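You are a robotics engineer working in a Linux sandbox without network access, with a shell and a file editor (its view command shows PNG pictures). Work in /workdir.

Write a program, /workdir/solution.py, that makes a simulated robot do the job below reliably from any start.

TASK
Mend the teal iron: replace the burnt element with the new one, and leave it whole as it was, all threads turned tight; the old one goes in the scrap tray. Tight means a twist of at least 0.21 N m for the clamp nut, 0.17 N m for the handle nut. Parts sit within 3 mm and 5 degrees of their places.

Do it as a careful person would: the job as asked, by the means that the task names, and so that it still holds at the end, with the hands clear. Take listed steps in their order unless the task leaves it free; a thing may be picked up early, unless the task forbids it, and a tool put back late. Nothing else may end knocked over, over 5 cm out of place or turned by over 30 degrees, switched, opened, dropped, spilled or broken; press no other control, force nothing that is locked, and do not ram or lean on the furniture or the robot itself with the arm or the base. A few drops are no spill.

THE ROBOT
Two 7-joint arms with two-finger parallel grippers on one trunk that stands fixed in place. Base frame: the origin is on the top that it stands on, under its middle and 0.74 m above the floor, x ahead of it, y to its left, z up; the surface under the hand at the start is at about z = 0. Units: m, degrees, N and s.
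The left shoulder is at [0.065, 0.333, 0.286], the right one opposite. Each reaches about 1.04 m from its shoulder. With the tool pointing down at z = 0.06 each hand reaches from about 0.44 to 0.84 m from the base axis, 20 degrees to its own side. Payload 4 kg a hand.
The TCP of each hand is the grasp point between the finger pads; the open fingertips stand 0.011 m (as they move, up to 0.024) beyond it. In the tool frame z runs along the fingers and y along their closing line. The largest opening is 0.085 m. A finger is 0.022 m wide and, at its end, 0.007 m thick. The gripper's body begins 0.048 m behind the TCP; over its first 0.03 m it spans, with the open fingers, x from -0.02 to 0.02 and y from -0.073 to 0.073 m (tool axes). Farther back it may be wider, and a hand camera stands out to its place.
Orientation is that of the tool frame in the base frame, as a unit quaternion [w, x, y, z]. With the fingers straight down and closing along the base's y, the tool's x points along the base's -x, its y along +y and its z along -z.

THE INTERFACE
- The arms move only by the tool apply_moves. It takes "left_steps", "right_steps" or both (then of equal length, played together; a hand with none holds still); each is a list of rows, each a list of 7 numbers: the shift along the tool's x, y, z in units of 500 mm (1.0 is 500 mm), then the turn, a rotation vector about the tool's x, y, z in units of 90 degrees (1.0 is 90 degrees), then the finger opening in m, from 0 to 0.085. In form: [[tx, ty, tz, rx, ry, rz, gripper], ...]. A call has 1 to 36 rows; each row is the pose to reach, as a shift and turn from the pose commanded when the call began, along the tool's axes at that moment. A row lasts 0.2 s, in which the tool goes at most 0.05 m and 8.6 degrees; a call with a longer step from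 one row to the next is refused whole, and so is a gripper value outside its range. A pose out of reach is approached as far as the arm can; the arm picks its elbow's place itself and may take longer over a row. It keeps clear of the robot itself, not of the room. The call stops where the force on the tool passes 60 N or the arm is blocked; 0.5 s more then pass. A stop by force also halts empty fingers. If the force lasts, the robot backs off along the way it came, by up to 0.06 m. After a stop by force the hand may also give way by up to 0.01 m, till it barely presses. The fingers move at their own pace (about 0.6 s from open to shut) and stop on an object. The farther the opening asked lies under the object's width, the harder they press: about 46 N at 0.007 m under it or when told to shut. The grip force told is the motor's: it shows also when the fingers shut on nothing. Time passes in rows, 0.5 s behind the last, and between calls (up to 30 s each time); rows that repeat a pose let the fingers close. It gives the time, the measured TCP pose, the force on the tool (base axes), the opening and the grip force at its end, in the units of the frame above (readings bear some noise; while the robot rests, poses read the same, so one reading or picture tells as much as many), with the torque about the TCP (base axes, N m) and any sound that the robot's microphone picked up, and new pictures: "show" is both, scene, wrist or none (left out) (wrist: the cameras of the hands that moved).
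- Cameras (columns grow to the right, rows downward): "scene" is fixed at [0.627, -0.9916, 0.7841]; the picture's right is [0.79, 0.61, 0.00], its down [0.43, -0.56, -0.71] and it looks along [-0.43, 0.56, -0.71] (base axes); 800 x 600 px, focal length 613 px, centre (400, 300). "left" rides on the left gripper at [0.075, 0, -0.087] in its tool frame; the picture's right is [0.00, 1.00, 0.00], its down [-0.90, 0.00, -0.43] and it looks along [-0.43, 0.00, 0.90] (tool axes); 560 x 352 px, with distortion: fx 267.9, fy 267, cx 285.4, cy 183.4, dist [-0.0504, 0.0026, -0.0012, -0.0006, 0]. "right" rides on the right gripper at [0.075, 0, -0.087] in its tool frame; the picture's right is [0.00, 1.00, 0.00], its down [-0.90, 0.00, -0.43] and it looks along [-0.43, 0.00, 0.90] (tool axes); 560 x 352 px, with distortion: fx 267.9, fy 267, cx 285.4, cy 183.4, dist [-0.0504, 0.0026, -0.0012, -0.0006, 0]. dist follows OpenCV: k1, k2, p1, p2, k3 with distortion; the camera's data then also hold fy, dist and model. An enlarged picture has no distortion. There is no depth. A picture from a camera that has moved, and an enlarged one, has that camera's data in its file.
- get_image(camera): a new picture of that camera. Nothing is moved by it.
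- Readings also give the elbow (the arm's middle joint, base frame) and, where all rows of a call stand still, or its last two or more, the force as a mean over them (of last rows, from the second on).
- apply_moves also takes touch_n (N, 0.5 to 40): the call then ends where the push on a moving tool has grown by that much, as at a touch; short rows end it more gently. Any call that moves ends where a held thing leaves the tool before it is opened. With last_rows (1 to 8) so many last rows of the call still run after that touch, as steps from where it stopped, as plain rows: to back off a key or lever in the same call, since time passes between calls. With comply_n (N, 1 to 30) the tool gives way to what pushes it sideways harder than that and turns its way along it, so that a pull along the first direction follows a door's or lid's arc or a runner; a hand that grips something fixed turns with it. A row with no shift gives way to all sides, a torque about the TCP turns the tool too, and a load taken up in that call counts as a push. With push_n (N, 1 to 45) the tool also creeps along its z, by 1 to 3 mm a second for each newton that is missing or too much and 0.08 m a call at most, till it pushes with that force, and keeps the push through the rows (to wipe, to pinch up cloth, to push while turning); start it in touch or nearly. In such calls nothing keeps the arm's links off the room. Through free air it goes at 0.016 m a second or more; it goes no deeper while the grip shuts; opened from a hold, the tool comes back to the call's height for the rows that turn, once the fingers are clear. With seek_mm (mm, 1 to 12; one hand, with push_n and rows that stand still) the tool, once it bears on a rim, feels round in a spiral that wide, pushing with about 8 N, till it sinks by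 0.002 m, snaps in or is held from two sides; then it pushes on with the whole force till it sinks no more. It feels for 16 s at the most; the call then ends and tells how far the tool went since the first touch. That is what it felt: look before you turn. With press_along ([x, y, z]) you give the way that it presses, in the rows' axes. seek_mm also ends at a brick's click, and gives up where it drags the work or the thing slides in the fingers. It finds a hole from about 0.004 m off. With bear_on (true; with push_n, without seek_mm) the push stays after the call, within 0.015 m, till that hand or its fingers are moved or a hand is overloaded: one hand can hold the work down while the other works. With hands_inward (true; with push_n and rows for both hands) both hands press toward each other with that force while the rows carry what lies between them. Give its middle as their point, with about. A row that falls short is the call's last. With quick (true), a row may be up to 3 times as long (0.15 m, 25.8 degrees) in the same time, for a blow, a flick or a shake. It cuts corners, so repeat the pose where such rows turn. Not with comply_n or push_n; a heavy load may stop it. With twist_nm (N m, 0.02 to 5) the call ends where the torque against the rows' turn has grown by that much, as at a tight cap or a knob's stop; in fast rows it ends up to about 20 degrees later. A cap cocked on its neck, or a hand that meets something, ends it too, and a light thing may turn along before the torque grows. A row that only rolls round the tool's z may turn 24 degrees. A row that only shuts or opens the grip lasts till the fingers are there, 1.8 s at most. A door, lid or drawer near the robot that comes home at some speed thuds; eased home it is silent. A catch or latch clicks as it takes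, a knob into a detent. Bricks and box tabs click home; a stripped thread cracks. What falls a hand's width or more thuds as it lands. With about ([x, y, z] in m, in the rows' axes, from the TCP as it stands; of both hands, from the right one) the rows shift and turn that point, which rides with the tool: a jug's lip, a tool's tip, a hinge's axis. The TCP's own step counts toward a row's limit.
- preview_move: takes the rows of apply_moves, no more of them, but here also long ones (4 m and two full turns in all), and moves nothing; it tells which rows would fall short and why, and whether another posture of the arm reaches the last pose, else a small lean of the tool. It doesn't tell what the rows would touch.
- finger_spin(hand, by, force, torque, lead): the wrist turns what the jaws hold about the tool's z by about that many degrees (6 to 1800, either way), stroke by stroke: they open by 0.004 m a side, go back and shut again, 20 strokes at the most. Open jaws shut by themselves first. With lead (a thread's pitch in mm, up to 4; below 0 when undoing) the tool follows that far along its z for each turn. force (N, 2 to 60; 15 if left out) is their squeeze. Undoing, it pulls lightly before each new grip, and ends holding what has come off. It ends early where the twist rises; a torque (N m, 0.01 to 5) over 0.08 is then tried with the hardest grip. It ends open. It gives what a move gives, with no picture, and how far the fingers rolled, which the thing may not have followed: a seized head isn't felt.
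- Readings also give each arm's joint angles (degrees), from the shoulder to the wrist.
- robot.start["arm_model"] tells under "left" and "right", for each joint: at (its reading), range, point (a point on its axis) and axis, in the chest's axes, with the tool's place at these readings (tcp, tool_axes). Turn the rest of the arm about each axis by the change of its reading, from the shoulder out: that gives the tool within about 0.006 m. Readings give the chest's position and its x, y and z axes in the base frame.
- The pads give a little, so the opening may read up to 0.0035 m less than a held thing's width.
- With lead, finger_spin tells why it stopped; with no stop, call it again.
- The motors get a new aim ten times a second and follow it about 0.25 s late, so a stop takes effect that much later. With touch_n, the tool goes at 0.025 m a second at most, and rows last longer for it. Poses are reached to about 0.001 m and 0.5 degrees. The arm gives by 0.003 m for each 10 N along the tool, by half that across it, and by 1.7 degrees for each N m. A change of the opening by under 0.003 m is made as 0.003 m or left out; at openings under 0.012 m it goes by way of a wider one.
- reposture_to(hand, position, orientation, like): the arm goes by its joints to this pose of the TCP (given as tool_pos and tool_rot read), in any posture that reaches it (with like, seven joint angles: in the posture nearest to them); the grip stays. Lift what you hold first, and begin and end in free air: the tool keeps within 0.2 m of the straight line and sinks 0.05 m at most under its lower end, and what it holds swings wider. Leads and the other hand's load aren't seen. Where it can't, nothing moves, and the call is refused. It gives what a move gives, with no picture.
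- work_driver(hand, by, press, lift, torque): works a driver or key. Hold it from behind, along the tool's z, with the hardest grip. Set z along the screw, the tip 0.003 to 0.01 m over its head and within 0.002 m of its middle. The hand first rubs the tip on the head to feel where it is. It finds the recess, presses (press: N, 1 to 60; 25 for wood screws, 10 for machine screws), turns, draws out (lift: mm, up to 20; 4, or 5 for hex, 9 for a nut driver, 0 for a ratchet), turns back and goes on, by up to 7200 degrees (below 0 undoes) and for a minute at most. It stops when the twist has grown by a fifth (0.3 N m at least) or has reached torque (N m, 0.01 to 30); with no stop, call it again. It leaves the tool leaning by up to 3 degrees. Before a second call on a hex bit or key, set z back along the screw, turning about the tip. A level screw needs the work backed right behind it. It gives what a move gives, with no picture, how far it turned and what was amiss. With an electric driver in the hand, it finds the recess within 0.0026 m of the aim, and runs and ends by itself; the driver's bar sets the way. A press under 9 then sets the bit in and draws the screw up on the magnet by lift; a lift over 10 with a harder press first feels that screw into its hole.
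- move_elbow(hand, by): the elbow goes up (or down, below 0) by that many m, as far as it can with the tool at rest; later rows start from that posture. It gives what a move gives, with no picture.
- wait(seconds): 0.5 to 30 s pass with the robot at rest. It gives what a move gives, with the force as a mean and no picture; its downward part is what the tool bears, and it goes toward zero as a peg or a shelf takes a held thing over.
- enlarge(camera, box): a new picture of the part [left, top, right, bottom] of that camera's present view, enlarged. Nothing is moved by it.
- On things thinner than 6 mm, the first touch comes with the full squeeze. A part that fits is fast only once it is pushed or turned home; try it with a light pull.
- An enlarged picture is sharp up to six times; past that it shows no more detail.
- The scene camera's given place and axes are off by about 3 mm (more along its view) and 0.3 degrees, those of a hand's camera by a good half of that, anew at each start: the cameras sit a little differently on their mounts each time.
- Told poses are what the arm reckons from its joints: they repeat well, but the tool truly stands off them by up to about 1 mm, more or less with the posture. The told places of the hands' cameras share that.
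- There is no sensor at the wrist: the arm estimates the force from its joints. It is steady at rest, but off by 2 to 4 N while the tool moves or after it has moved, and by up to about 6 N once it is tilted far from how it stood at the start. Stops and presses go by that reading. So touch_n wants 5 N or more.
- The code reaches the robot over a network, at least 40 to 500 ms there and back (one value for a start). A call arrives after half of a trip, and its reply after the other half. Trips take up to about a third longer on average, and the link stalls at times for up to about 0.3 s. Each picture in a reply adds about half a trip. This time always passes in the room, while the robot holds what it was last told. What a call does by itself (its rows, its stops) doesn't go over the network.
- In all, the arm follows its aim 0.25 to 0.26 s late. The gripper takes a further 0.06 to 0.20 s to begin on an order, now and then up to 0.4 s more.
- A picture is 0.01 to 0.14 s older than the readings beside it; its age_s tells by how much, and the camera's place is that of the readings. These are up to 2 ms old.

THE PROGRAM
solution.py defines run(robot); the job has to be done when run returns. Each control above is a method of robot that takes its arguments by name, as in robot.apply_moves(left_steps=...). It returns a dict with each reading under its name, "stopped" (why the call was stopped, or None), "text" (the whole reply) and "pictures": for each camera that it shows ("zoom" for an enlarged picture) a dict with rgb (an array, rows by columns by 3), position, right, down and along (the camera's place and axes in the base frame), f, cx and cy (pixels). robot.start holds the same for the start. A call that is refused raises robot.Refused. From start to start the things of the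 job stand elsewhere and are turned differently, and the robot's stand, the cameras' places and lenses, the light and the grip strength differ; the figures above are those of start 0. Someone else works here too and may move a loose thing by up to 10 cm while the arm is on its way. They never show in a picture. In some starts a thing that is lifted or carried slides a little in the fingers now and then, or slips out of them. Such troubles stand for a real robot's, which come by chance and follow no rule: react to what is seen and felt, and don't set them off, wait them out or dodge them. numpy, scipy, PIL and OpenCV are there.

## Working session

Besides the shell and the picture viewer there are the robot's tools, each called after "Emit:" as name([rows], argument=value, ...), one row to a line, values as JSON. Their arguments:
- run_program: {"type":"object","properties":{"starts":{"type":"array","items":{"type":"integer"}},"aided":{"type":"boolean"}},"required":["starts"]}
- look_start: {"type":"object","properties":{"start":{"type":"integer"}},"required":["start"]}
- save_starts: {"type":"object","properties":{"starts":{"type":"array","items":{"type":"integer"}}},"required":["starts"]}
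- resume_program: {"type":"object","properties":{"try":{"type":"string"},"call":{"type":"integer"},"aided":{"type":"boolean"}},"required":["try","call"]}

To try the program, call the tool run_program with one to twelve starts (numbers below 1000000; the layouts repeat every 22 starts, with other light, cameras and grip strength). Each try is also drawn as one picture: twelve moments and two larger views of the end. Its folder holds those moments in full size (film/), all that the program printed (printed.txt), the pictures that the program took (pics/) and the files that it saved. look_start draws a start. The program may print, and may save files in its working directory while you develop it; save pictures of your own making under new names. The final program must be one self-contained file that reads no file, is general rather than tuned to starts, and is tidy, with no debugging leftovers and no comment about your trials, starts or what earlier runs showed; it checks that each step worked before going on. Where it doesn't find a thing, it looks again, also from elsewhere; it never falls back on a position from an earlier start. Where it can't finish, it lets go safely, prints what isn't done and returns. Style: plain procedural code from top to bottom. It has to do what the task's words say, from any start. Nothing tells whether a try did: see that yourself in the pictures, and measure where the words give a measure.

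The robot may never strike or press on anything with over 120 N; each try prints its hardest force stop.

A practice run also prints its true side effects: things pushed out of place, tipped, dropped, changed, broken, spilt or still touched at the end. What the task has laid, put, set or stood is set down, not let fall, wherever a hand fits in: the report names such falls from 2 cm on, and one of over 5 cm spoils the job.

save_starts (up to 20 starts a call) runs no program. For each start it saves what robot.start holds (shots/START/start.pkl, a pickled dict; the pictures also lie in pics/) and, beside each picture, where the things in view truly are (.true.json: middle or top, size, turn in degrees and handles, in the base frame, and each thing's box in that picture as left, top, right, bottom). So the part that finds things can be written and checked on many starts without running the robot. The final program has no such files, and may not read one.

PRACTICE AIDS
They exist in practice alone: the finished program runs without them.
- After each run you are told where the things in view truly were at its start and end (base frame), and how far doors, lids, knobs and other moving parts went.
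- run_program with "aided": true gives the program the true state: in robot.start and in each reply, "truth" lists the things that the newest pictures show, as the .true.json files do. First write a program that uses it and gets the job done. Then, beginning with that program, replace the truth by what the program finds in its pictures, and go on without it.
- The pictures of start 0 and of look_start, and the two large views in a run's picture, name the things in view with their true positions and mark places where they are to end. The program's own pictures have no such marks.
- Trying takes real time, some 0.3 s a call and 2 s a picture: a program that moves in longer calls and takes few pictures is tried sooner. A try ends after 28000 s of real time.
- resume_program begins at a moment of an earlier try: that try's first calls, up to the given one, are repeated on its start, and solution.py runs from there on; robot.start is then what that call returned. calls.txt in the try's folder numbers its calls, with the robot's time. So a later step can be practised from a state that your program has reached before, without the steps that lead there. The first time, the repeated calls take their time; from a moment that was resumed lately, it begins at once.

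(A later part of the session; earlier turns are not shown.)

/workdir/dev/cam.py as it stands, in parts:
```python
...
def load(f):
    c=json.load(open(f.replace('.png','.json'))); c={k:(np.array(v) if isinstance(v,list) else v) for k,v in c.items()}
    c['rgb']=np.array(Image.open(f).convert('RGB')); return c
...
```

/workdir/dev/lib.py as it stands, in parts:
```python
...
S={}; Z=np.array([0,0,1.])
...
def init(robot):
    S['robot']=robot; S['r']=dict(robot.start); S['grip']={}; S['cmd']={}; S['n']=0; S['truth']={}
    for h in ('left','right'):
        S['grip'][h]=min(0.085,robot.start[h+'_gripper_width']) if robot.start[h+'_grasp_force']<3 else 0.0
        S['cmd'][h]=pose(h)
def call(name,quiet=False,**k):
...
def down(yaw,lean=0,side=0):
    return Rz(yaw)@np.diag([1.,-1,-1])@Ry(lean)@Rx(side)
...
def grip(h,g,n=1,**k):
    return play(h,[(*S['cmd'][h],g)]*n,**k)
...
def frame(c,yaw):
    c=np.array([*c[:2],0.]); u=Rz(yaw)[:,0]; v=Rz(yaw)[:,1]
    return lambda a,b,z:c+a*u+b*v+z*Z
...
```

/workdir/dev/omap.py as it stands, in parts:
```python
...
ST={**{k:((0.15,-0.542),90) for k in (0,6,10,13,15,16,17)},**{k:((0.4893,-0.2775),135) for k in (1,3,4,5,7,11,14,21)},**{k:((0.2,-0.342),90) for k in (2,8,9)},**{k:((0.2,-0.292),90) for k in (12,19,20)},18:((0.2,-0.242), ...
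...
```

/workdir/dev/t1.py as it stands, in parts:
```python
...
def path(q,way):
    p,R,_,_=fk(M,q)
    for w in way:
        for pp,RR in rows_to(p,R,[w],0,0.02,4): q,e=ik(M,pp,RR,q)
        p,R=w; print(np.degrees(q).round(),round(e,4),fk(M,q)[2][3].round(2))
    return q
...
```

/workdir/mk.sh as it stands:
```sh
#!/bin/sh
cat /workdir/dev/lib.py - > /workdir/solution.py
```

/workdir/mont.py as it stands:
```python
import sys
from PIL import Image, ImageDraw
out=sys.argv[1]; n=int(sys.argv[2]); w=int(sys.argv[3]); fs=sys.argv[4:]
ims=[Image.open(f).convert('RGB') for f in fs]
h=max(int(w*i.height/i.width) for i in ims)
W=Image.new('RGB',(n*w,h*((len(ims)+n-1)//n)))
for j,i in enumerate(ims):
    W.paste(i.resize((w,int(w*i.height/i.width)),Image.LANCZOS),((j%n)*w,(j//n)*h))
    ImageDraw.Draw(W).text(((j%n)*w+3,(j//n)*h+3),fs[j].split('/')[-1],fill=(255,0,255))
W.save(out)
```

```bash
cd /workdir; cat dev/omap.py; cat dev/emu.py | head -50; python3 - <<'E'
import pickle,json
s=pickle.load(open('shots/4/start.pkl','rb'))
print(s.keys())
print(s['arm_model']['right'])
for k,v in s['pictures'].items(): print(k,{a:(b if a!='rgb' else b.shape) for a,b in v.items()})
E
ls shots/4 shots/4/pics; python3 -c "
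import json
for t in json.load(open('/workdir/shots/4/pics/000_scene.true.json')): print(t)" | head -30; python3 kin.py | head -40
```

```text
import sys; sys.path.insert(0,'dev')
from cam import *
ST={**{k:((0.15,-0.542),90) for k in (0,6,10,13,15,16,17)},**{k:((0.4893,-0.2775),135) for k in (1,3,4,5,7,11,14,21)},**{k:((0.2,-0.342),90) for k in (2,8,9)},**{k:((0.2,-0.292),90) for k in (12,19,20)},18:((0.2,-0.242),90)}
if __name__=='__main__':
    ims=[]
    for k in map(int,sys.argv[1:]):
        c=load(f'shots/{k}/pics/000_scene.png'); o,y=ST[k]
        ur,vr=(-0.5,0.55),(-0.25,0.35)
        im=grid(ortho(c,o,y,0.0,ur,vr,0.0014),ur,vr,0.0014,0.1); cv2.putText(im,str(k),(20,60),0,1.2,(255,0,0),2); ims.append(im)
    while len(ims)%2: ims.append(ims[0]*0)
    Image.fromarray(np.vstack([np.hstack(ims[i:i+2]) for i in range(0,len(ims),2)])).save('pics/m.png')
import sys; sys.path.insert(0,'/workdir'); sys.path.insert(0,'/workdir/dev')
from kin import *
from lib import down, rows_to
s=pickle.load(open('/workdir/shots/3/start.pkl','rb'));M=model(s,'right')
def emu(q,p,R,n=30):
    q=np.radians(q);p0,R0=fk(M,q)[:2]
    for a,b in rows_to(p0,R0,[(np.array(p),R)],0,0.01,2): q,e=ik(M,a,b,q)
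    return np.round(np.degrees(q),1)
print(emu(s['right_joint angles'],[0.5187,-0.2782,0.239],down(180,25)),[21.0,45.7,35.8,61.5,-20.4,104.7,-169.4])
print(emu([21.0,45.7,35.8,61.5,-20.4,104.7,-169.4],[0.5293,-0.317,0.1905],down(180)),[26.5,31.1,38.8,93.3,-21.5,63.0,-162.0])
print(emu([25.4,34.5,37.1,96.9,-24.2,56.8,-159.7],[0.5295,-0.3174,0.1471],down(359.9)),[-4.5,31.8,-8.9,95.4,5.9,53.3,-6.7])
print(emu([-4.5,31.8,-8.9,95.4,5.9,53.3,-6.7],[0.5295,-0.3174,0.1471],down(178)),[-30.8,43.5,-54.7,94.2,38.9,63.4,145.3])
print(emu([-31.2,38.6,-54.1,92.1,33.8,65.7,150.2],[0.6107,-0.2357,0.039],down(135)),[-7.6,55.2,-33.1,80.2,33.8,54.7,101.3])
print(emu([-34.1,50.3,-85.9,104.0,51.4,77.8,170.8],[0.5713,-0.1951,0.0394],down(135)),[-10.7,57.6,-47.4,87.0,47.8,57.3,84.8])
print(emu([-31.5,35.6,-61.5,95.9,33.3,68.7,97.0],[0.357,-0.2769,0.2111],down(135)),[-49.5,20.5,-75.1,118.1,23.8,58.5,97.7])
print(emu([-62.7,40.0,-121.4,126.6,33.3,79.3,62.2],[0.5102,-0.2979,0.1986],down(135,25)),[-38.5,68.7,-90.1,75.4,44.6,98.1,94.3])
dict_keys(['stopped', 'text', 'time', 'left_tool_pos', 'left_tool_rot', 'left_wrist_force', 'left_ft_torque', 'left_gripper_width', 'left_grasp_force', 'left_joint angles', 'left_elbow', 'right_tool_pos', 'right_tool_rot', 'right_wrist_force', 'right_ft_torque', 'right_gripper_width', 'right_grasp_force', 'right_joint angles', 'right_elbow', 'chest position', 'chest axes', 'pictures', 'arm_model'])
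{'at': [-7.83, 6.02, 25.99, 96.05, -2.67, 78.55, -145.73], 'range': [[-175.0, 175.0], [-126.0, 126.0], [-175.0, 175.0], [2.0, 145.0], [-175.0, 175.0], [-117.0, 117.0], [-175.0, 175.0]], 'point': [[0.06, -0.33, -0.1283], [0.0593, -0.3353, 0.0], [0.0803, -0.3446, 0.2093], [0.1057, -0.3424, 0.4182], [0.2781, -0.452, 0.3765], [0.364, -0.5102, 0.3555], [0.3641, -0.5101, 0.188]], 'axis': [[0.0, 0.0, 1.0], [0.1362, 0.9907, 0.0], [-0.1039, 0.0143, -0.9945], [0.5542, 0.8311, -0.046], [-0.8104, 0.5513, 0.1985], [0.5624, 0.8269, -0.0003], [0.0002, 0.0003, 1.0]], 'slides': [False, False, False, False, False, False, False], 'tcp': [0.3641, -0.5101, 0.046], 'tool_axes': [[-1.0, -0.0009, 0.0002], [-0.0009, 1.0, -0.0003], [-0.0002, -0.0003, -1.0]]}
scene {'position': array([ 1.244 , -0.1879,  0.706 ]), 'right': array([0.0369, 0.9993, 0.    ]), 'down': array([ 0.6365, -0.0235, -0.7709]), 'along': array([-0.7704,  0.0284, -0.637 ]), 'f': 643.3, 'cx': 400.0, 'cy': 300.0, 'age_s': 0.083, 'rgb': (600, 800, 3)}
right {'position': array([ 0.2892, -0.5109,  0.4197]), 'right': array([-0.0012,  1.    , -0.001 ]), 'down': array([0.9026, 0.0015, 0.4305]), 'along': array([ 4.305e-01, -4.000e-04, -9.026e-01]), 'f': 267.9, 'cx': 285.4, 'cy': 183.4, 'fy': 267.0, 'dist': array([-0.0504,  0.0026, -0.0012, -0.0006,  0.    ]), 'model': 'radial', 'age_s': 0.088, 'rgb': (352, 560, 3)}
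left {'position': array([ 0.2955, -0.0663,  0.4848]), 'right': array([-0.0013,  1.    , -0.001 ]), 'down': array([0.9023, 0.0016, 0.4313]), 'along': array([ 4.313e-01, -3.000e-04, -9.023e-01]), 'f': 267.9, 'cx': 285.4, 'cy': 183.4, 'fy': 267.0, 'dist': array([-0.0504,  0.0026, -0.0012, -0.0006,  0.    ]), 'model': 'radial', 'age_s': 0.087, 'rgb': (352, 560, 3)}
shots/4:
pics
start.pkl

shots/4/pics:
000_left.json
000_left.png
000_left.true.json
000_right.json
000_right.png
000_right.true.json
000_scene.json
000_scene.png
000_scene.true.json
time_s
things
left
[[0.06   0.33   0.1573]
 [0.06   0.3353 0.2856]
 [0.0599 0.3418 0.496 ]
 [0.06   0.3353 0.7063]
 [0.06   0.329  0.9148]
 [0.0599 0.3288 1.0207]
 [0.0598 0.3287 1.1882]]
[[ 0.  0. -1.]
 [ 0.  1.  0.]
 [ 0.  0.  1.]
 [ 0.  1.  0.]
 [ 0.  0.  1.]
 [ 0.  1. -0.]
 [-0.  0.  1.]]
[0.05977233 0.32872323 1.330199  ]
[[-1. -0. -0.]
 [ 0. -1.  0.]
 [-0.  0.  1.]]
right
[[ 0.0598 -0.33    0.1573]
 [ 0.0598 -0.3353  0.2856]
 [ 0.0598 -0.3418  0.496 ]
 [ 0.0598 -0.3353  0.7064]
 [ 0.0598 -0.329   0.9149]
 [ 0.0598 -0.3288  1.0208]
 [ 0.0597 -0.3287  1.1883]]
[[ 0.  0.  1.]
 [ 0.  1.  0.]
 [ 0.  0. -1.]
 [ 0.  1.  0.]
 [ 0.  0. -1.]
 [ 0.  1.  0.]
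 [ 0. -0. -1.]]
[ 0.05970282 -0.32874585  1.33033642]
[[-1. -0. -0.]
 [ 0. -1.  0.]
 [-0.  0.  1.]]
A rear nut     left e=148.6 d=0.951 [  87   80  138    2 -137   82   95] right e=  0.0 d=0.331 [ -73   12   -1  129    0   39 -109]
A front nut    left e= 71.0 d=0.840 [  86   78  138    2 -137   94   95] right e=  0.0 d=0.248 [ -71   -1  -11  144    0   37 -119]
```

```bash
cd /workdir; python3 mont.py pics/m.png 3 660 shots/0/pics/000_scene.png shots/4/pics/000_scene.png shots/2/pics/000_scene.png shots/12/pics/000_scene.png shots/18/pics/000_scene.png shots/13/pics/000_scene.png
```

```text
(no output)
```

View /workdir/pics/m.png

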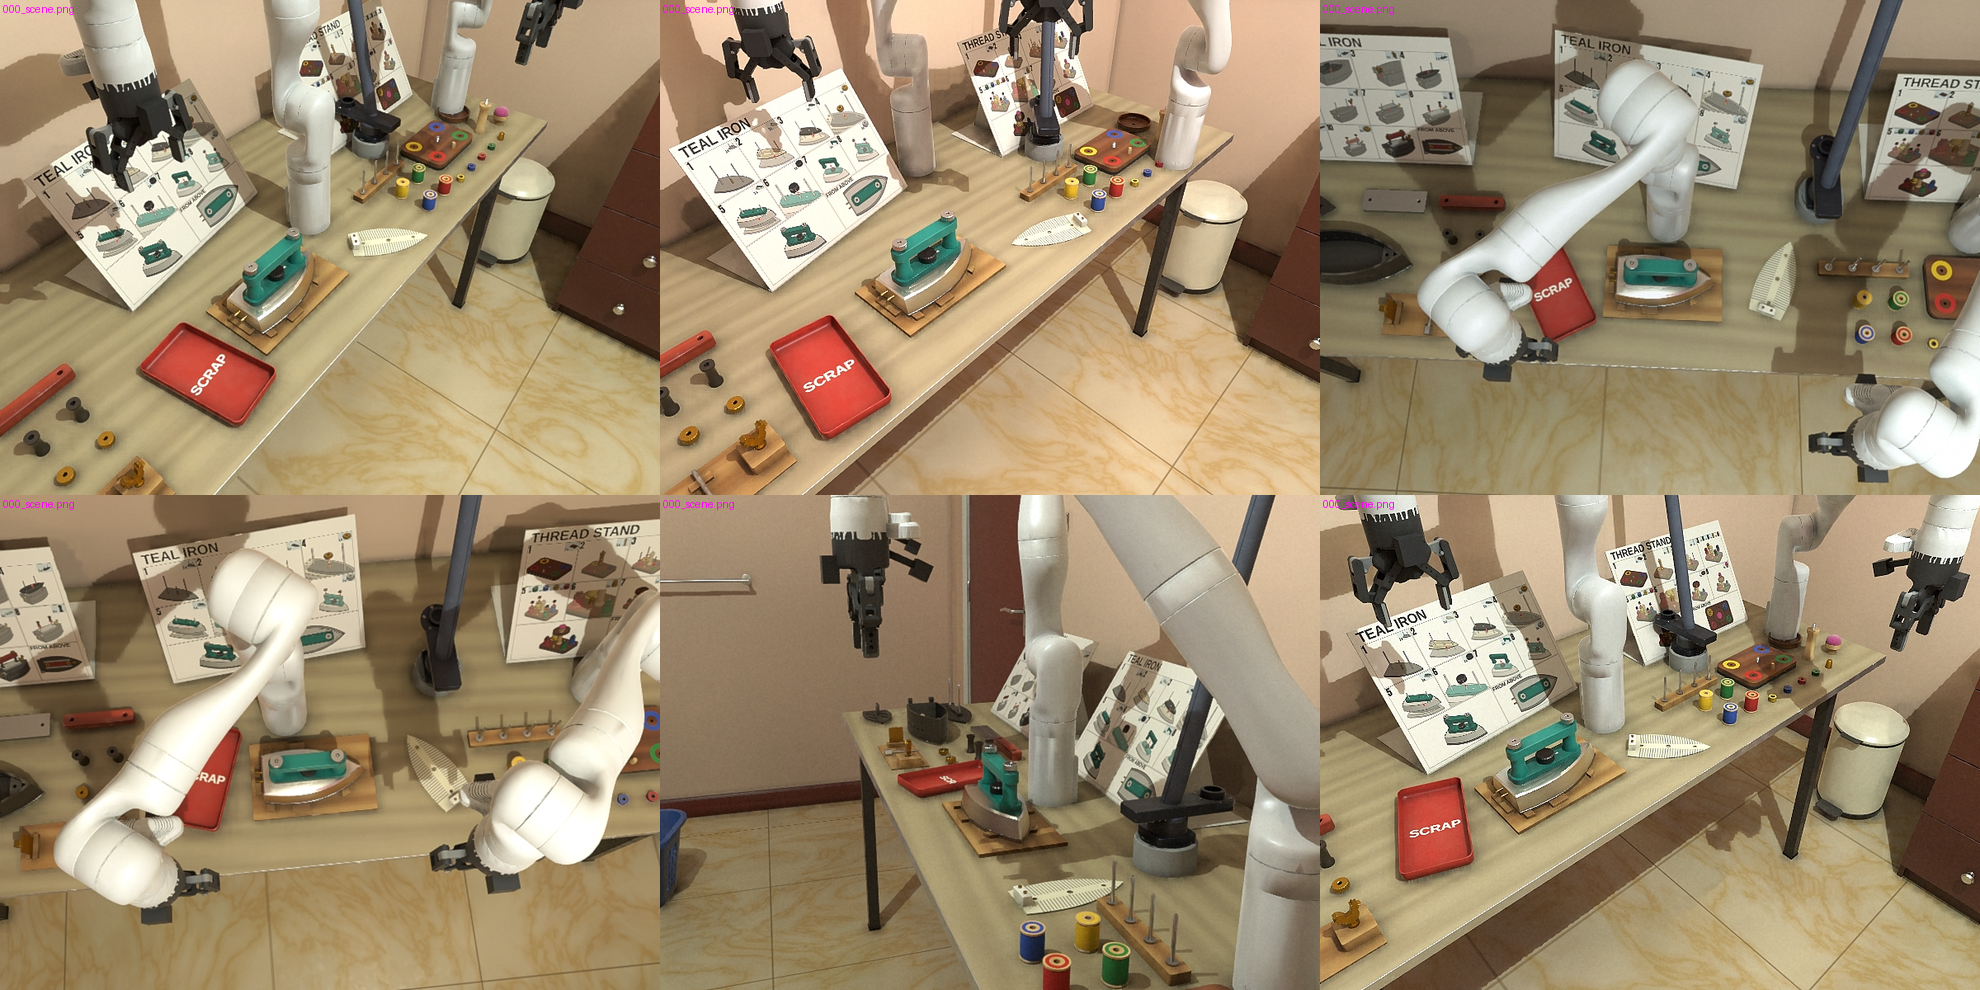

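```bash
cd /workdir; ls runs/025_start4; grep '>>' runs/025_start4/log.txt | tail -20 | cut -c1-200; tail -5 runs/025_start4/log.txt | cut -c1-250; cat runs/025_start4/printed.txt | tail -5; tail -3 runs/025_start4/calls.txt; python3 -c "
import json
for t in json.load(open('/workdir/shots/4/pics/000_scene.true.json'))['things']: print(t)" | cut -c1-200
```

```text
calls.txt
film
film.png
log.txt
pics
printed.txt
solution.py
>> stroke 8 [0.04] ([0.4891, -0.2777, 0.059], [-1.1, -3.2, 0.6], 0.19, 0.0273)
>> stroke 9 [0.04] ([0.4892, -0.2769, 0.0588], [-0.3, -0.8, -0.7], 0.11, 0.0273)
>> stroke 10 [0.039] ([0.4891, -0.277, 0.058], [-2.8, 0.1, -0.3], 0.28, 0.0273)
>> stroke 11 [0.039] ([0.4888, -0.2777, 0.0581], [-2.1, -2.7, 3.2], 0.15, 0.0273)
>> stroke 12 [0.039] ([0.4889, -0.2778, 0.0576], [0.7, -2.9, 0.8], 0.12, 0.0273)
>> stroke 13 [0.038] ([0.4887, -0.2777, 0.0569], [-0.5, -2.4, 0.7], 0.16, 0.0273)
>> stroke 14 [0.038] ([0.4888, -0.2776, 0.0562], [-0.8, -1.4, 1.2], 0.13, 0.0273)
>> stroke 15 [0.037] ([0.489, -0.2773, 0.056], [-3.2, -1.8, -1.0], 0.23, 0.0273)
>> stroke 16 [0.037] ([0.4888, -0.2778, 0.0558], [-0.2, -2.7, 0.6], 0.21, 0.0273)
>> stroke 17 [0.037] ([0.489, -0.2773, 0.0554], [-2.0, 0.4, 1.5], 0.19, 0.0273)
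>> stroke 18 [0.036] ([0.489, -0.2768, 0.0545], [1.5, 1.7, 0.2], -0.18, 0.0268)
>> held ([0.489, -0.2769, 0.0544], [1.3, 2.0, 0.3], 0.09, 0.0268)
>> tight [([0.488, -0.277, 0.036], -178.0, 0)] ([0.4889, -0.2777, 0.0548], [1.5, -1.7, 0.2], 0.24, 0.038)
>> step 312 [180.0] 0.47 False
>> step 309 [179.0] 0.67 False
>> step 306 [178.0] 0.62 False
>> step 303 [178.0] 0.61 False
>> step 300 [178.0] 0.44 False
>> step 297 [177.0] 0.52 False
>> open ([0.4893, -0.2778, 0.055], [2.0, 0.4, -1.6], 0.1, 0.0385)
175 [769.5] r apply_  p[0.3627, -0.3641, 0.1999] F[1.1, -0.2, -0.6] T[0.18, 0.12, 0.19] w0.0603 g0.0 q[-28, 9, -25, 120, 5, 52, -43]  
176 [771.0] r apply_  p[0.3626, -0.3648, 0.1494] F[0.3, 0.4, -0.7] T[-0.02, -0.03, 0.22] w0.0603 g0.1 q[-26, 15, -23, 125, 9, 42, -48]  
178 [773.4] r apply_  p[0.3628, -0.365, 0.0594] F[1.6, -2.3, 1.4] T[0.39, 0.29, 0.33] w0.0603 g0.1 q[-19, 28, -16, 131, 20, 23, -58]  
179 [775.2] r apply_  p[0.3629, -0.3651, 0.0596] F[1.2, -2.5, 1.9] T[0.53, 0.39, 0.32] w0.0421 g44.7 q[-19, 28, -16, 131, 20, 23, -58]  
180 [776.8] r apply_  p[0.363, -0.3645, 0.1401] F[2.2, -0.7, -2.0] T[0.16, 0.23, 0.09] w0.0 g32.1 q[-26, 16, -24, 126, 10, 40, -49] stopped in row 5 (right hand): the held thing left the tool; the commanded pose is now the measured one 
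RuntimeError: lbow: [0.1608, -0.3861, 0.6901]
right joints allow a turn about the tool's z of: [230.0, -300.0]
chest position: [-0.0, 0.0, 0.2858]
chest axes: [[1.0, 0.0, 0.0], [0.0, 1.0, 0.0], [0.0, 0.0, 1.0]]
stopped in row 5 (right hand): the held thing left the tool; the commanded pose is now the measured one
397 773.4 s apply_moves
398 775.2 s apply_moves
399 776.8 s apply_moves
{'name': 'new element', 'centre': [0.348, -0.031, 0.012], 'size': [0.175, 0.081, 0.023], 'yaw': -67.0, 'tilt': 0, 'foot_top_z': [0.0, 0.023], 'box': [426, 257, 523, 299]}
{'name': 'iron hood', 'centre': [0.486, -0.275, 0.039], 'size': [0.22, 0.109, 0.046], 'yaw': 135.0, 'tilt': 0, 'foot_top_z': [0.016, 0.062], 'box': [261, 288, 378, 381]}
{'name': 'iron handle', 'centre': [0.489, -0.278, 0.091], 'size': [0.148, 0.029, 0.058], 'yaw': 135.0, 'tilt': 0, 'foot_top_z': [0.062, 0.12], 'box': [279, 262, 361, 339]}
{'name': 'heat knob', 'centre': [0.489, -0.278, 0.069], 'size': [0.036, 0.036, 0.014], 'yaw': 135.0, 'tilt': 0, 'foot_top_z': [0.062, 0.076], 'box': [312, 299, 336, 320]}
{'name': 'handle nut', 'centre': [0.529, -0.318, 0.127], 'size': [0.025, 0.025, 0.014], 'yaw': 135.0, 'tilt': 0, 'foot_top_z': [0.12, 0.134], 'box': [281, 288, 300, 305]}
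{'name': 'handle nut', 'centre': [0.449, -0.238, 0.127], 'size': [0.025, 0.025, 0.014], 'yaw': 135.0, 'tilt': 0, 'foot_top_z': [0.12, 0.134], 'box': [340, 254, 357, 269]}
{'name': 'scrap tray', 'top': [0.703, -0.429, 0.004], 'size': [0.109, 0.209], 'yaw': 126.0}
{'name': 'leaflet', 'centre': [0.277, -0.542, 0.133], 'size': [0.42, 0.193, 0.265], 'yaw': 147.0, 'tilt': 0, 'foot_top_z': [0.0, 0.265], 'box': [10, 83, 300, 355]}
{'name': 'reel pin', 'centre': [0.205, -0.057, 0.044], 'size': [0.016, 0.016, 0.076], 'yaw': -45.0, 'tilt': 0, 'foot_top_z': [0.006, 0.082], 'box': [444, 202, 453, 234]}
{'name': 'soleplate', 'centre': [0.481, -0.27, 0.07], 'size': [0.209, 0.112, 0.124], 'yaw': 135.0, 'tilt': 0, 'foot_top_z': [0.008, 0.132], 'box': [261, 259, 379, 385]}
{'name': 'reel pin', 'centre': [0.169, -0.022, 0.044], 'size': [0.016, 0.016, 0.076], 'yaw': -45.0, 'tilt': 0, 'foot_top_z': [0.006, 0.082], 'box': [461, 191, 469, 223]}
{'name': 'blue reel', 'centre': [0.261, 0.091, 0.021], 'size': [0.032, 0.032, 0.042], 'yaw': -45.0, 'tilt': 0, 'foot_top_z': [0.0, 0.042], 'box': [521, 230, 541, 258]}
{'name': 'yellow reel', 'centre': [0.208, 0.038, 0.021], 'size': [0.032, 0.032, 0.042], 'yaw': -45.0, 'tilt': 0, 'foot_top_z': [0.0, 0.042], 'box': [489, 215, 508, 243]}
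{'name': 'reel pin', 'centre': [0.134, 0.014, 0.044], 'size': [0.016, 0.016, 0.076], 'yaw': -45.0, 'tilt': 0, 'foot_top_z': [0.006, 0.082], 'box': [476, 182, 484, 213]}
```

```bash
cd /workdir; ./mk.sh <<'E'
def run(robot):
    init(robot)
    def quat(R): x,y,z,w=Rot.from_matrix(R).as_quat(); return [w,x,y,z]
    def rp(h,p,R,like):
        t=S['r']['time']
        try: r=call('reposture_to',hand=h,position=list(p),orientation=quat(R),like=like,quiet=True); print(h,'dt',round(r['time']-t,1),like,r[h+'_joint angles'],r[h+'_tool_pos'],r['stopped'],[l for l in r['text'].split('\n') if not l.startswith(('left','right','chest','time'))])
        except robot.Refused as e: print('refused',e)
    print(S['r']['right_joint angles'],S['r']['left_joint angles'],S['r']['right_tool_pos'],S['r']['left_tool_pos'])
    rp('right',(0.25,-0.75,0.35),down(120),[-65,15,0,90,0,75,-10])
    rp('right',(0.25,-0.75,0.35),down(120),[-45,20,-40,90,15,75,-30])
    rp('right',(0.25,-0.75,0.35),down(300),[-65,15,0,90,0,75,170])
    rp('right',(0.25,-0.75,0.35),down(280),[-65,15,0,90,0,75,-170])
    rp('right',(0.25,-0.75,0.35),down(120),[-65,15,0,90,0,75,-10])
    rp('left',(0.2,-0.285,0.22),down(0),[77,50,0,40,0,90,-60])
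    h='left'
    p0,R0=S['cmd'][h]
    def pv(way):
        steps=[[*map(float,R0.T@(np.array(p)-p0)/0.5),*map(float,np.degrees(Rot.from_matrix(R0.T@R).as_rotvec())/90),0.04] for p,R in way]
        r=robot.preview_move(left_steps=steps); print({k:v for k,v in r.items() if k!='text'},r['text'][:900])
    pv([((0.2,-0.285,0.147),down(0)),((0.2,-0.285,0.147),down(90)),((0.2,-0.285,0.147),down(170))])
    pv([((0.2,-0.285,0.147),down(0)),((0.2,-0.285,0.147),down(-90)),((0.2,-0.285,0.147),down(-170))])
    pv([((0.2,-0.33,0.147),down(0)),((0.17,-0.33,0.147),down(0)),((0.15,-0.33,0.147),down(0)),((0.13,-0.33,0.147),down(0)),((0.11,-0.33,0.147),down(0)),((0.2,-0.40,0.147),down(0))])
    pv([((0.2,-0.33,0.147),down(0)),((0.2,-0.33,0.147),down(90)),((0.2,-0.33,0.147),down(178)),((0.19,-0.33,0.147),down(178)),((0.18,-0.33,0.147),down(178)),((0.16,-0.33,0.147),down(178))])
    r=robot.enlarge(camera='left',box=[0,0,560,352]); print(r['pictures']['zoom']['rgb'].shape,r['pictures']['zoom']['f'])
    r=robot.enlarge(camera='left',box=[140,170,420,330]); print(r['pictures']['zoom']['rgb'].shape,r['pictures']['zoom']['f'])
    r=robot.enlarge(camera='scene',box=[200,100,600,500]); print(r['pictures']['zoom']['rgb'].shape,r['pictures']['zoom']['f'])
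    grip(h,0); r=robot.enlarge(camera='left',box=[230,170,340,280]); print(r['pictures']['zoom']['rgb'].shape,r['pictures']['zoom']['f'])
E
python3 - <<'E'
import json,sys
sys.path.insert(0,'/workdir/dev')
from omap import ST
import pickle
for k in range(22):
    T=json.load(open(f'/workdir/shots/{k}/pics/000_scene.true.json'))['things']; s=pickle.load(open(f'/workdir/shots/{k}/start.pkl','rb'))
    print(k,ST[k][1],[t['yaw'] for t in T if t['name']=='heat knob'],s['left_tool_pos'],s['right_tool_pos'])
E
```

```text
0 90 [90.0] [0.3705, -0.0657, 0.3986] [0.0616, -0.6762, 0.3485]
1 135 [135.0] [0.542, -0.0363, 0.3116] [0.4189, -0.4653, 0.3838]
2 90 [90.0] [0.5425, -0.0363, 0.2982] [0.4279, -0.5664, 0.3339]
3 135 [135.0] [0.4604, -0.01, 0.3622] [0.4443, -0.5095, 0.3353]
4 135 [135.0] [0.3705, -0.0666, 0.3982] [0.3633, -0.5107, 0.3318]
5 135 [135.0] [0.4599, -0.0011, 0.3827] [0.3766, -0.5014, 0.3202]
6 90 [90.0] [0.4573, -0.0489, 0.3985] [0.065, -0.8028, 0.2918]
7 135 [135.0] [0.4597, -0.0227, 0.3928] [0.4686, -0.523, 0.325]
8 90 [90.0] [0.4589, -0.026, 0.3987] [0.3989, -0.4298, 0.3781]
9 90 [90.0] [0.4569, -0.0528, 0.3981] [0.3691, -0.5479, 0.3481]
10 90 [90.0] [0.4533, -0.0782, 0.3428] [0.0618, -0.6763, 0.3148]
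11 135 [135.0] [0.456, -0.059, 0.3984] [0.3829, -0.4971, 0.3844]
12 90 [90.0] [0.4543, -0.0665, 0.3981] [0.4455, -0.5035, 0.3374]
13 90 [90.0] [0.5437, -0.0164, 0.2903] [0.0617, -0.6762, 0.3731]
14 135 [135.0] [0.5423, -0.0406, 0.3216] [0.4102, -0.4526, 0.3454]
15 90 [90.0] [0.5431, -0.0253, 0.3056] [0.0614, -0.6768, 0.3473]
16 90 [90.0] [0.4551, -0.0637, 0.3746] [0.061, -0.6769, 0.3094]
17 90 [90.0] [0.4531, -0.0814, 0.2899] [0.0642, -0.8015, 0.2975]
18 90 [90.0] [0.4529, -0.078, 0.3626] [0.3752, -0.5025, 0.396]
19 90 [90.0] [0.4588, -0.0263, 0.3981] [0.4135, -0.6293, 0.3172]
20 90 [90.0] [0.4535, -0.076, 0.3787] [0.4217, -0.4644, 0.3768]
21 135 [135.0] [0.46, -0.013, 0.3985] [0.4106, -0.4734, 0.3869]
```

Emit:
run_program(starts=[2])

```text
start 2: the program ran to its end; ended at 45 s after 15 calls; force stops 0; side effects: none; picture: runs/026_start2/film.png
truly, at the start (base frame, m): new element middle [0.178, -0.091, 0.012], turned 160.0 degrees; iron hood middle [0.2, -0.338, 0.039], turned 90.0 degrees; iron handle middle [0.2, -0.342, 0.091], turned 90.0 degrees; heat knob middle [0.2, -0.342, 0.069], turned 90.0 degrees; handle nut middle [0.2, -0.399, 0.127], turned 90.0 degrees; handle nut middle [0.2, -0.285, 0.127], turned 90.0 degrees; scrap tray top [0.223, -0.569, 0.004], turned 119.0 degrees; cockerel latch middle [0.29, -0.74, 0.037], turned 90.0 degrees; blue reel middle [0.3, 0.08, 0.021], turned -90.0 degrees; scrap tray middle [0.223, -0.569, 0.011], turned 119.0 degrees; red reel middle [0.3, 0.155, 0.021], turned -90.0 degrees; hinge pin middle [0.29, -0.82, 0.012], turned 90.0 degrees; yellow reel middle [0.225, 0.08, 0.021], turned -90.0 degrees; soleplate middle [0.2, -0.331, 0.07], turned 90.0 degrees
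truly, at the end (base frame, m): new element middle [0.178, -0.091, 0.012], turned 160.0 degrees; iron hood middle [0.2, -0.338, 0.039], turned 90.0 degrees; iron handle middle [0.2, -0.342, 0.091], turned 90.0 degrees; heat knob middle [0.2, -0.342, 0.069], turned 90.0 degrees; handle nut middle [0.2, -0.399, 0.127], turned 90.0 degrees; handle nut middle [0.2, -0.285, 0.127], turned 90.0 degrees; scrap tray top [0.223, -0.569, 0.004], turned 119.0 degrees; soleplate middle [0.2, -0.331, 0.07], turned 90.0 degrees; cockerel latch middle [0.29, -0.74, 0.037], turned 90.0 degrees; brass nut middle [0.19, -0.73, 0.007], turned -90.0 degrees; hinge pin middle [0.29, -0.82, 0.012], turned 90.0 degrees; brass nut middle [0.19, -0.8, 0.007], turned -90.0 degrees; draught damper middle [0.29, -0.904, 0.029], turned 90.0 degrees; grip pillar middle [0.12, -0.73, 0.023], turned -90.0 degrees; reel pin middle [0.155, 0.015, 0.044], turned -90.0 degrees; grip pillar middle [0.12, -0.8, 0.023], turned -90.0 degrees
[-13.3, 18.1, 27.8, 81.4, -8.4, 82.6, -139.0] [38.3, 43.9, 3.5, 42.7, -2.4, 93.5, 144.0] [0.4279, -0.5664, 0.3339] [0.5425, -0.0363, 0.2982]
right dt 2.3 [-65, 15, 0, 90, 0, 75, -10] [-29.4, 27.9, 61.9, 74.7, -24.3, 91.3, -152.1] [0.2495, -0.7505, 0.3496] None []
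right dt 0.8 [-45, 20, -40, 90, 15, 75, -30] [-29.4, 27.9, 61.9, 74.7, -24.4, 91.3, -152.2] [0.2499, -0.7503, 0.3496] None []
right dt 10.8 [-65, 15, 0, 90, 0, 75, 170] [-22.8, 44.9, 96.9, 74.8, -46.4, 105.6, 46.6] [0.2496, -0.7503, 0.3497] None []
right dt 9.7 [-65, 15, 0, 90, 0, 75, -170] [-104.2, 43.3, -86.2, 71.7, 44.1, 100.7, -50.4] [0.2497, -0.7504, 0.3497] None []
right dt 7.4 [-65, 15, 0, 90, 0, 75, -10] [-29.8, 27.7, 61.1, 74.5, -23.9, 91.3, -152.7] [0.2499, -0.7502, 0.35] None []
left dt 11.6 [77, 50, 0, 40, 0, 90, -60] [81.2, 48.8, 11.3, 47.5, -8.6, 84.1, -72.6] [0.1996, -0.2848, 0.2198] None []
{'stopped': None, 'left hand would fall short': 'row 1 (row 1: joint 7 at its end (1 is at the shoulder); short by 0.005 m and 2.0 degrees; another posture of the arm reaches the last pose)', 'pictures': {}} left hand would fall short: row 1 (row 1: joint 7 at its end (1 is at the shoulder); short by 0.005 m and 2.0 degrees; another posture of the arm reaches the last pose)
{'stopped': None, 'left hand would fall short': 'row 1 (row 1: joint 7 at its end (1 is at the shoulder); short by 0.005 m and 2.0 degrees; another posture of the arm reaches the last pose)', 'pictures': {}} left hand would fall short: row 1 (row 1: joint 7 at its end (1 is at the shoulder); short by 0.005 m and 2.0 degrees; another posture of the arm reaches the last pose)
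{'stopped': None, 'left hand would fall short': 'row 5 (row 5: joint 7 at its end (1 is at the shoulder); short by 0.022 m and 1.0 degrees; another posture of the arm reaches the last pose)', 'pictures': {}} left hand would fall short: row 5 (row 5: joint 7 at its end (1 is at the shoulder); short by 0.022 m and 1.0 degrees; another posture of the arm reaches the last pose)
{'stopped': None, 'every row is in reach': '', 'pictures': {}} every row is in reach
(350, 560, 3) 243.2
(350, 560, 3) 519.1
(600, 800, 3) 1236.4
(350, 560, 3) 841.8
```

```bash
cd /workdir; mkdir -p src; cat > src/a_kin.py <<'E'
import itertools
import cv2
import numpy as np
from scipy.spatial.transform import Rotation

HANDS = ('left', 'right')
S = {}          # the robot and its latest readings
ARM = {}        # per hand: kinematic model, commanded pose and opening, held part


def shifted(x=0., y=0., z=0.):
    T = np.eye(4)
    T[:3, 3] = x, y, z
    return T


def turned(axis, degrees):
    T = np.eye(4)
    T[:3, :3] = Rotation.from_euler(axis, degrees, degrees=True).as_matrix()
    return T

def read_arm(start, hand):
    """The arm's joints as twists in the base frame."""
    model = start['arm_model'][hand]
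    chest = np.eye(4)
    chest[:3, :3], chest[:3, 3] = np.array(start['chest axes']).T, start['chest position']
    points = np.c_[model['point'], np.ones(7)] @ chest.T
    axes = np.array(model['axis']) @ chest[:3, :3].T
    axes /= np.linalg.norm(axes, axis=1)[:, None]
    twists = np.zeros((7, 4, 4))
    twists[:, :3, :3] = np.cross(np.eye(3), axes[:, None])
    twists[:, :3, 3] = np.cross(points[:, :3], axes)
    tool = np.eye(4)
    tool[:3, :3], tool[:3, 3] = np.array(model['tool_axes']).T, model['tcp']
    return dict(at=np.radians(model['at']), limit=np.radians(model['range']).T, points=points, axes=axes,
                twists=twists, squares=twists @ twists, tool=chest @ tool)


def forward(hand, q):
    """Tool poses, joint points and joint axes for many postures q."""
    arm = ARM[hand]
    d = (q - arm['at'])[..., None, None]
    steps = np.eye(4) + np.sin(d) * arm['twists'] + (1 - np.cos(d)) * arm['squares']
    for i in range(1, 7):
        steps[:, i] = steps[:, i - 1] @ steps[:, i]
    points = np.einsum('njab,jb->nja', steps[:, :, :3], arm['points'])
    axes = np.einsum('njab,jb->nja', steps[:, :, :3, :3], arm['axes'])
    return steps[:, 6] @ arm['tool'], points, axes


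def inverse(hand, goals, q, rounds, fixed=()):
    """Postures that reach the goals from q by least joint motion, as the robot does, and their misses."""
    for _ in range(rounds):
        T, points, axes = forward(hand, q)
        turn = np.cross(T[:, :3, :3], goals[:, :3, :3], axis=1).sum(2) / 2
        miss = np.c_[goals[:, :3, 3] - T[:, :3, 3], 0.3 * turn]
        J = np.concatenate([np.cross(axes, T[:, None, :3, 3] - points), 0.3 * axes], 2)
        J[:, list(fixed)] = 0
        step = (J @ np.linalg.solve(J.transpose(0, 2, 1) @ J + 1e-5 * np.eye(6), miss[..., None]))[..., 0]
        q = q + step / np.maximum(1, np.abs(step).max(1) / 0.5)[:, None]
    return q, np.linalg.norm(miss, axis=1)
E
python3 - <<'E'
exec(open('/workdir/src/a_kin.py').read())
import pickle,time
np.set_printoptions(precision=3,suppress=True,linewidth=200)
s=pickle.load(open('/workdir/shots/2/start.pkl','rb'))
for h in HANDS:
    ARM[h]=read_arm(s,h)
    for q in ([0,30,0,90,0,60,0],[20,30,0,90,0,60,0],[0,30,20,90,0,60,0],[0,30,0,90,0,60,20],[0,30,0,90,20,60,0]):
        T,P,A=forward(h,np.radians([q])); print(h,q,T[0,:3,3],np.degrees(np.arctan2(T[0,1,0],T[0,0,0])).round(),T[0,:3,2],P[0,3])
q=np.random.rand(300,7);T=forward(h,q)[0];t=time.time();inverse(h,T,q+0.05,10);print((time.time()-t)/10)
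q=q[:1];T=T[:1];t=time.time();inverse(h,T,q+0.05,10);print((time.time()-t)/10)
E
```

```text
left [0, 30, 0, 90, 0, 60, 0] [0.543 0.329 0.184] -0.0 [ 0. -0. -1.] [0.27  0.335 0.65 ]
left [20, 30, 0, 90, 0, 60, 0] [0.513 0.164 0.184] -20.0 [ 0. -0. -1.] [0.26  0.263 0.65 ]
left [0, 30, 20, 90, 0, 60, 0] [0.522 0.49  0.195] 17.0 [-0.026  0.171 -0.985] [0.272 0.336 0.649]
left [0, 30, 0, 90, 0, 60, 20] [0.543 0.329 0.184] -20.0 [ 0. -0. -1.] [0.27  0.335 0.65 ]
left [0, 30, 0, 90, 20, 60, 0] [0.551 0.42  0.197] -10.0 [ 0.026  0.296 -0.955] [0.27  0.335 0.65 ]
right [0, 30, 0, 90, 0, 60, 0] [ 0.542 -0.329  0.184] -0.0 [-0.  0. -1.] [ 0.27  -0.335  0.65 ]
right [20, 30, 0, 90, 0, 60, 0] [ 0.513 -0.164  0.184] 20.0 [-0. -0. -1.] [ 0.259 -0.263  0.65 ]
right [0, 30, 20, 90, 0, 60, 0] [ 0.522 -0.49   0.196] -17.0 [-0.026 -0.171 -0.985] [ 0.272 -0.336  0.649]
right [0, 30, 0, 90, 0, 60, 20] [ 0.542 -0.329  0.184] 20.0 [-0.  0. -1.] [ 0.27  -0.335  0.65 ]
right [0, 30, 0, 90, 20, 60, 0] [ 0.55  -0.42   0.198] 10.0 [ 0.026 -0.296 -0.955] [ 0.27  -0.335  0.65 ]
0.0020494699478149415
0.0002354860305786133
```

```bash
cd /workdir; cat >> src/a_kin.py <<'E'


def postures(hand, goals, swings=(0, -30, 30, -60, 60)):
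    """For each goal and each swing of the upper arm a posture with the elbow up, and whether it is sound."""
    side = 1 if hand == 'right' else -1
    swing = np.tile(np.radians(swings), len(goals))
    goals = np.repeat(goals, len(swings), axis=0)
    away = goals[:, :3, 3] - WRIST * goals[:, :3, 2] - ARM[hand]['points'][1, :3]
    bearing = np.arctan2(away[:, 1], away[:, 0])
    q = np.zeros((len(goals), 7)) + [0, 0.5, 0, 1.6, 0, 1.0, 0]
    q[:, 0], q[:, 2] = side * bearing + 0.7 * swing, swing
    q[:, 6] = side * (np.arctan2(goals[:, 0, 1], -goals[:, 1, 1]) - bearing)
    q, miss = inverse(hand, goals, q, 14, fixed=[2])
    q = (q + np.pi) % (2 * np.pi) - np.pi
    return q, (miss < 0.001) & (slack(hand, q) > 0)


def slack(hand, q):
    """How far the postures keep from the joints' ends and from a stretched elbow, in radians."""
    low, high = ARM[hand]['limit']
    return np.minimum(q - low - np.radians([2, 2, 2, 8, 2, 2, 3]), high - q - np.radians([2, 2, 2, 1, 2, 2, 3])).min(-1)
WRIST=0.3095
E
cat dev/lib.py > solution.py; cat >> solution.py <<'E'
S0=S
E
sed 's/^S = {}.*//' src/a_kin.py >> solution.py; cat >> solution.py <<'E'
def run(robot):
    init(robot)
    for h in HANDS: ARM[h]=read_arm(robot.start,h)
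    def quat(R): x,y,z,w=Rot.from_matrix(R).as_quat(); return [w,x,y,z]
    def rp(h,p,R,sw):
        T=np.eye(4);T[:3,:3]=R;T[:3,3]=p
        q,ok=postures(h,T[None],(sw,)); like=np.degrees(q[0]).round(1).tolist()
        t=S['r']['time']
        try: r=call('reposture_to',hand=h,position=list(p),orientation=quat(R),like=like); print(h,ok,'dt',round(r['time']-t,1),like,r[h+'_joint angles'],r['stopped'])
        except robot.Refused as e: print('refused',e)
    rp('right',(0.25,-0.75,0.35),down(180),0)
    rp('right',(0.25,-0.75,0.35),down(180),-30)
    rp('right',(0.25,-0.75,0.35),down(180),30)
    rp('right',(0.25,-0.75,0.35),down(300),0)
    rp('right',(0.25,-0.75,0.35),down(300),-15)
    h='right'
    for by in (0.1,-0.03,0.1):
        t=S['r']['time'];r=call('move_elbow',hand=h,by=by); print('elbow',by,round(r['time']-t,1),r[h+'_joint angles'],r[h+'_elbow'],r[h+'_tool_pos'],r['stopped'])
    rp('left',(0.2,-0.285,0.22),down(0),0)
    rp('left',(0.2,-0.285,0.22),down(0),-30)
    h='left'
    for by in (0.1,-0.03,0.1):
        t=S['r']['time'];r=call('move_elbow',hand=h,by=by); print('elbow',by,round(r['time']-t,1),r[h+'_joint angles'],r[h+'_elbow'],r[h+'_tool_pos'],r['stopped'])
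    p0,R0=S['cmd'][h]
    def pv(way):
        steps=[[*map(float,R0.T@(np.array(p)-p0)/0.5),*map(float,np.degrees(Rot.from_matrix(R0.T@R).as_rotvec())/90),0.04] for p,R in way]
        r=robot.preview_move(left_steps=steps); print(r['text'][:500])
    pv([((0.2,-0.285,0.147),down(0)),((0.2,-0.285,0.147),down(90)),((0.2,-0.285,0.147),down(170))])
    pv([((0.2,-0.285,0.147),down(0)),((0.2,-0.285,0.147),down(-90)),((0.2,-0.285,0.147),down(-170))])
    pv([((0.2,-0.33,0.147),down(0)),((0.17,-0.33,0.147),down(0)),((0.15,-0.33,0.147),down(0)),((0.13,-0.33,0.147),down(0)),((0.11,-0.33,0.147),down(0)),((0.2,-0.40,0.147),down(0))])
    pv([((0.22,-0.33,0.147),down(0)),((0.22,-0.33,0.147),down(-90)),((0.22,-0.33,0.147),down(-178)),((0.21,-0.33,0.147),down(-178)),((0.2,-0.33,0.147),down(-178)),((0.19,-0.33,0.147),down(-178)),((0.18,-0.33,0.147),down(-178))])
E
```

```text
(no output)
```

Emit:
run_program(starts=[2], aided=true)

```text
start 2: the program ran to its end; ended at 42 s after 17 calls; force stops 0; side effects: none; picture: runs/027_start2/film.png
truly, at the start (base frame, m): new element middle [0.178, -0.091, 0.012], turned 160.0 degrees; iron hood middle [0.2, -0.338, 0.039], turned 90.0 degrees; iron handle middle [0.2, -0.342, 0.091], turned 90.0 degrees; heat knob middle [0.2, -0.342, 0.069], turned 90.0 degrees; handle nut middle [0.2, -0.399, 0.127], turned 90.0 degrees; handle nut middle [0.2, -0.285, 0.127], turned 90.0 degrees; scrap tray top [0.223, -0.569, 0.004], turned 119.0 degrees; cockerel latch middle [0.29, -0.74, 0.037], turned 90.0 degrees; blue reel middle [0.3, 0.08, 0.021], turned -90.0 degrees; scrap tray middle [0.223, -0.569, 0.011], turned 119.0 degrees; red reel middle [0.3, 0.155, 0.021], turned -90.0 degrees; hinge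 pin middle [0.29, -0.82, 0.012], turned 90.0 degrees; yellow reel middle [0.225, 0.08, 0.021], turned -90.0 degrees; soleplate middle [0.2, -0.331, 0.07], turned 90.0 degrees
truly, at the end (base frame, m): new element middle [0.178, -0.091, 0.012], turned 160.0 degrees; iron hood middle [0.2, -0.338, 0.039], turned 90.0 degrees; iron handle middle [0.2, -0.342, 0.091], turned 90.0 degrees; heat knob middle [0.2, -0.342, 0.069], turned 90.0 degrees; handle nut middle [0.2, -0.399, 0.127], turned 90.0 degrees; handle nut middle [0.2, -0.285, 0.127], turned 90.0 degrees; scrap tray top [0.223, -0.569, 0.004], turned 119.0 degrees; soleplate middle [0.2, -0.331, 0.07], turned 90.0 degrees; cockerel latch middle [0.29, -0.74, 0.037], turned 90.0 degrees; brass nut middle [0.19, -0.73, 0.007], turned -90.0 degrees; hinge pin middle [0.29, -0.82, 0.012], turned 90.0 degrees; brass nut middle [0.19, -0.8, 0.007], turned -90.0 degrees; draught damper middle [0.29, -0.904, 0.029], turned 90.0 degrees; grip pillar middle [0.12, -0.73, 0.023], turned -90.0 degrees; reel pin middle [0.155, 0.015, 0.044], turned -90.0 degrees; grip pillar middle [0.12, -0.8, 0.023], turned -90.0 degrees
right [ True] dt 3.0 [-65.8, 20.5, 0.0, 73.3, 0.0, 86.2, -114.2] [-63.8, 20.6, 3.2, 73.1, -1.1, 86.5, -113.1] None
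right [ True] dt 2.1 [-84.6, 23.3, -30.0, 72.5, 11.4, 87.2, -123.9] [-80.6, 22.4, -23.4, 72.4, 8.8, 87.1, -121.6] None
right [ True] dt 3.3 [-46.4, 21.5, 30.0, 74.1, -10.6, 87.1, -104.8] [-46.4, 21.5, 30.3, 74.1, -10.9, 87.3, -104.3] None
right [ True] dt 6.4 [-65.8, 20.5, 0.0, 73.2, 0.0, 86.3, 5.8] [-63.2, 20.4, 3.8, 73.3, -1.1, 86.3, 6.9] None
right [ True] dt 1.4 [-75.5, 21.4, -15.0, 72.8, 5.4, 86.5, 1.1] [-73.2, 21.1, -11.5, 72.9, 4.3, 86.5, 2.2] None
elbow 0.1 0.9 [-73.1, 21.1, -11.4, 72.9, 4.3, 86.4, 2.2] [0.0978, -0.4751, 0.6789] [0.25, -0.75, 0.3502] None
elbow -0.03 2.4 [-98.9, 30.8, -59.8, 71.9, 26.5, 91.3, -16.3] [0.0189, -0.5372, 0.6499] [0.2499, -0.7501, 0.3501] None
elbow 0.1 2.0 [-81.9, 22.6, -25.6, 72.5, 9.8, 87.0, -2.5] [0.076, -0.4879, 0.675] [0.25, -0.7499, 0.3501] None
left [ True] dt 11.9 [77.0, 49.1, 0.0, 46.7, 0.0, 84.2, -77.1] [77.2, 49.3, 0.2, 46.3, -0.1, 84.5, -76.8] None
left [ True] dt 2.2 [66.9, 52.1, -30.0, 45.9, 23.3, 86.4, -88.0] [66.5, 52.2, -30.9, 46.0, 23.8, 86.4, -88.0] None
elbow 0.1 1.8 [76.2, 49.2, -2.2, 46.6, 1.5, 84.2, -77.7] [0.1411, 0.0221, 0.5611] [0.1999, -0.2852, 0.2203] None
elbow -0.03 2.2 [63.5, 54.5, -42.1, 45.6, 32.9, 88.5, -92.0] [0.218, 0.0289, 0.534] [0.1999, -0.2852, 0.2201] None
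elbow 0.1 2.0 [73.8, 49.5, -9.1, 46.4, 6.8, 84.4, -80.2] [0.155, 0.0251, 0.56] [0.2, -0.2852, 0.2204] None
left hand would fall short: row 3 (row 3: joint 7 at its end (1 is at the shoulder); short by 0.0 m and 39.0 degrees; no clear posture reaches the last pose from here; it does with the tool turned by [-15.0, 3.0, 0.0] degrees about the base axes)
left hand would fall short: row 3 (row 3: the arm would meet the other arm; short by 0.0 m and 52.0 degrees; no clear posture reaches the last pose from here; it does with the tool turned by [-15.0, -3.0, 0.0] degrees about the base axes)
left hand would fall short: row 2, 3, 4, 5, 6 (row 2: the arm would meet the other arm; short by 0.009 m and 0.0 degrees; no clear posture reaches the last pose from here; it does with the tool turned by [-15.0, 0.0, 0.0] degrees about the base axes)
left hand would fall short: row 3, 4, 5, 6, 7 (row 3: the arm would meet the other arm; short by 0.0 m and 9.0 degrees; no clear posture reaches the last pose from here; it does with the tool turned by [-22.0, 20.0, 0.0] degrees about the base axes)
```

```bash
cd /workdir; ls runs/012_start4/pics | grep zoom.png | tr '\n' ' '; echo; ls runs/014_start4/pics | grep zoom.png | tr '\n' ' '; echo;  ls runs/025_start4/pics | grep zoom.png | tr '\n' ' '; python3 mont.py pics/m.png 5 400 $(ls runs/012_start4/pics/*zoom.png | head -25)
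```

```text
120_zoom.png 129_zoom.png 135_zoom.png 137_zoom.png 145_zoom.png 146_zoom.png 147_zoom.png 149_zoom.png 151_zoom.png 153_zoom.png 154_zoom.png 155_zoom.png 157_zoom.png 158_zoom.png 159_zoom.png 
121_zoom.png 141_zoom.png 143_zoom.png 146_zoom.png 250_zoom.png 261_zoom.png 263_zoom.png 271_zoom.png 274_zoom.png 278_zoom.png 
307_zoom.png 319_zoom.png 443_zoom.png 
```

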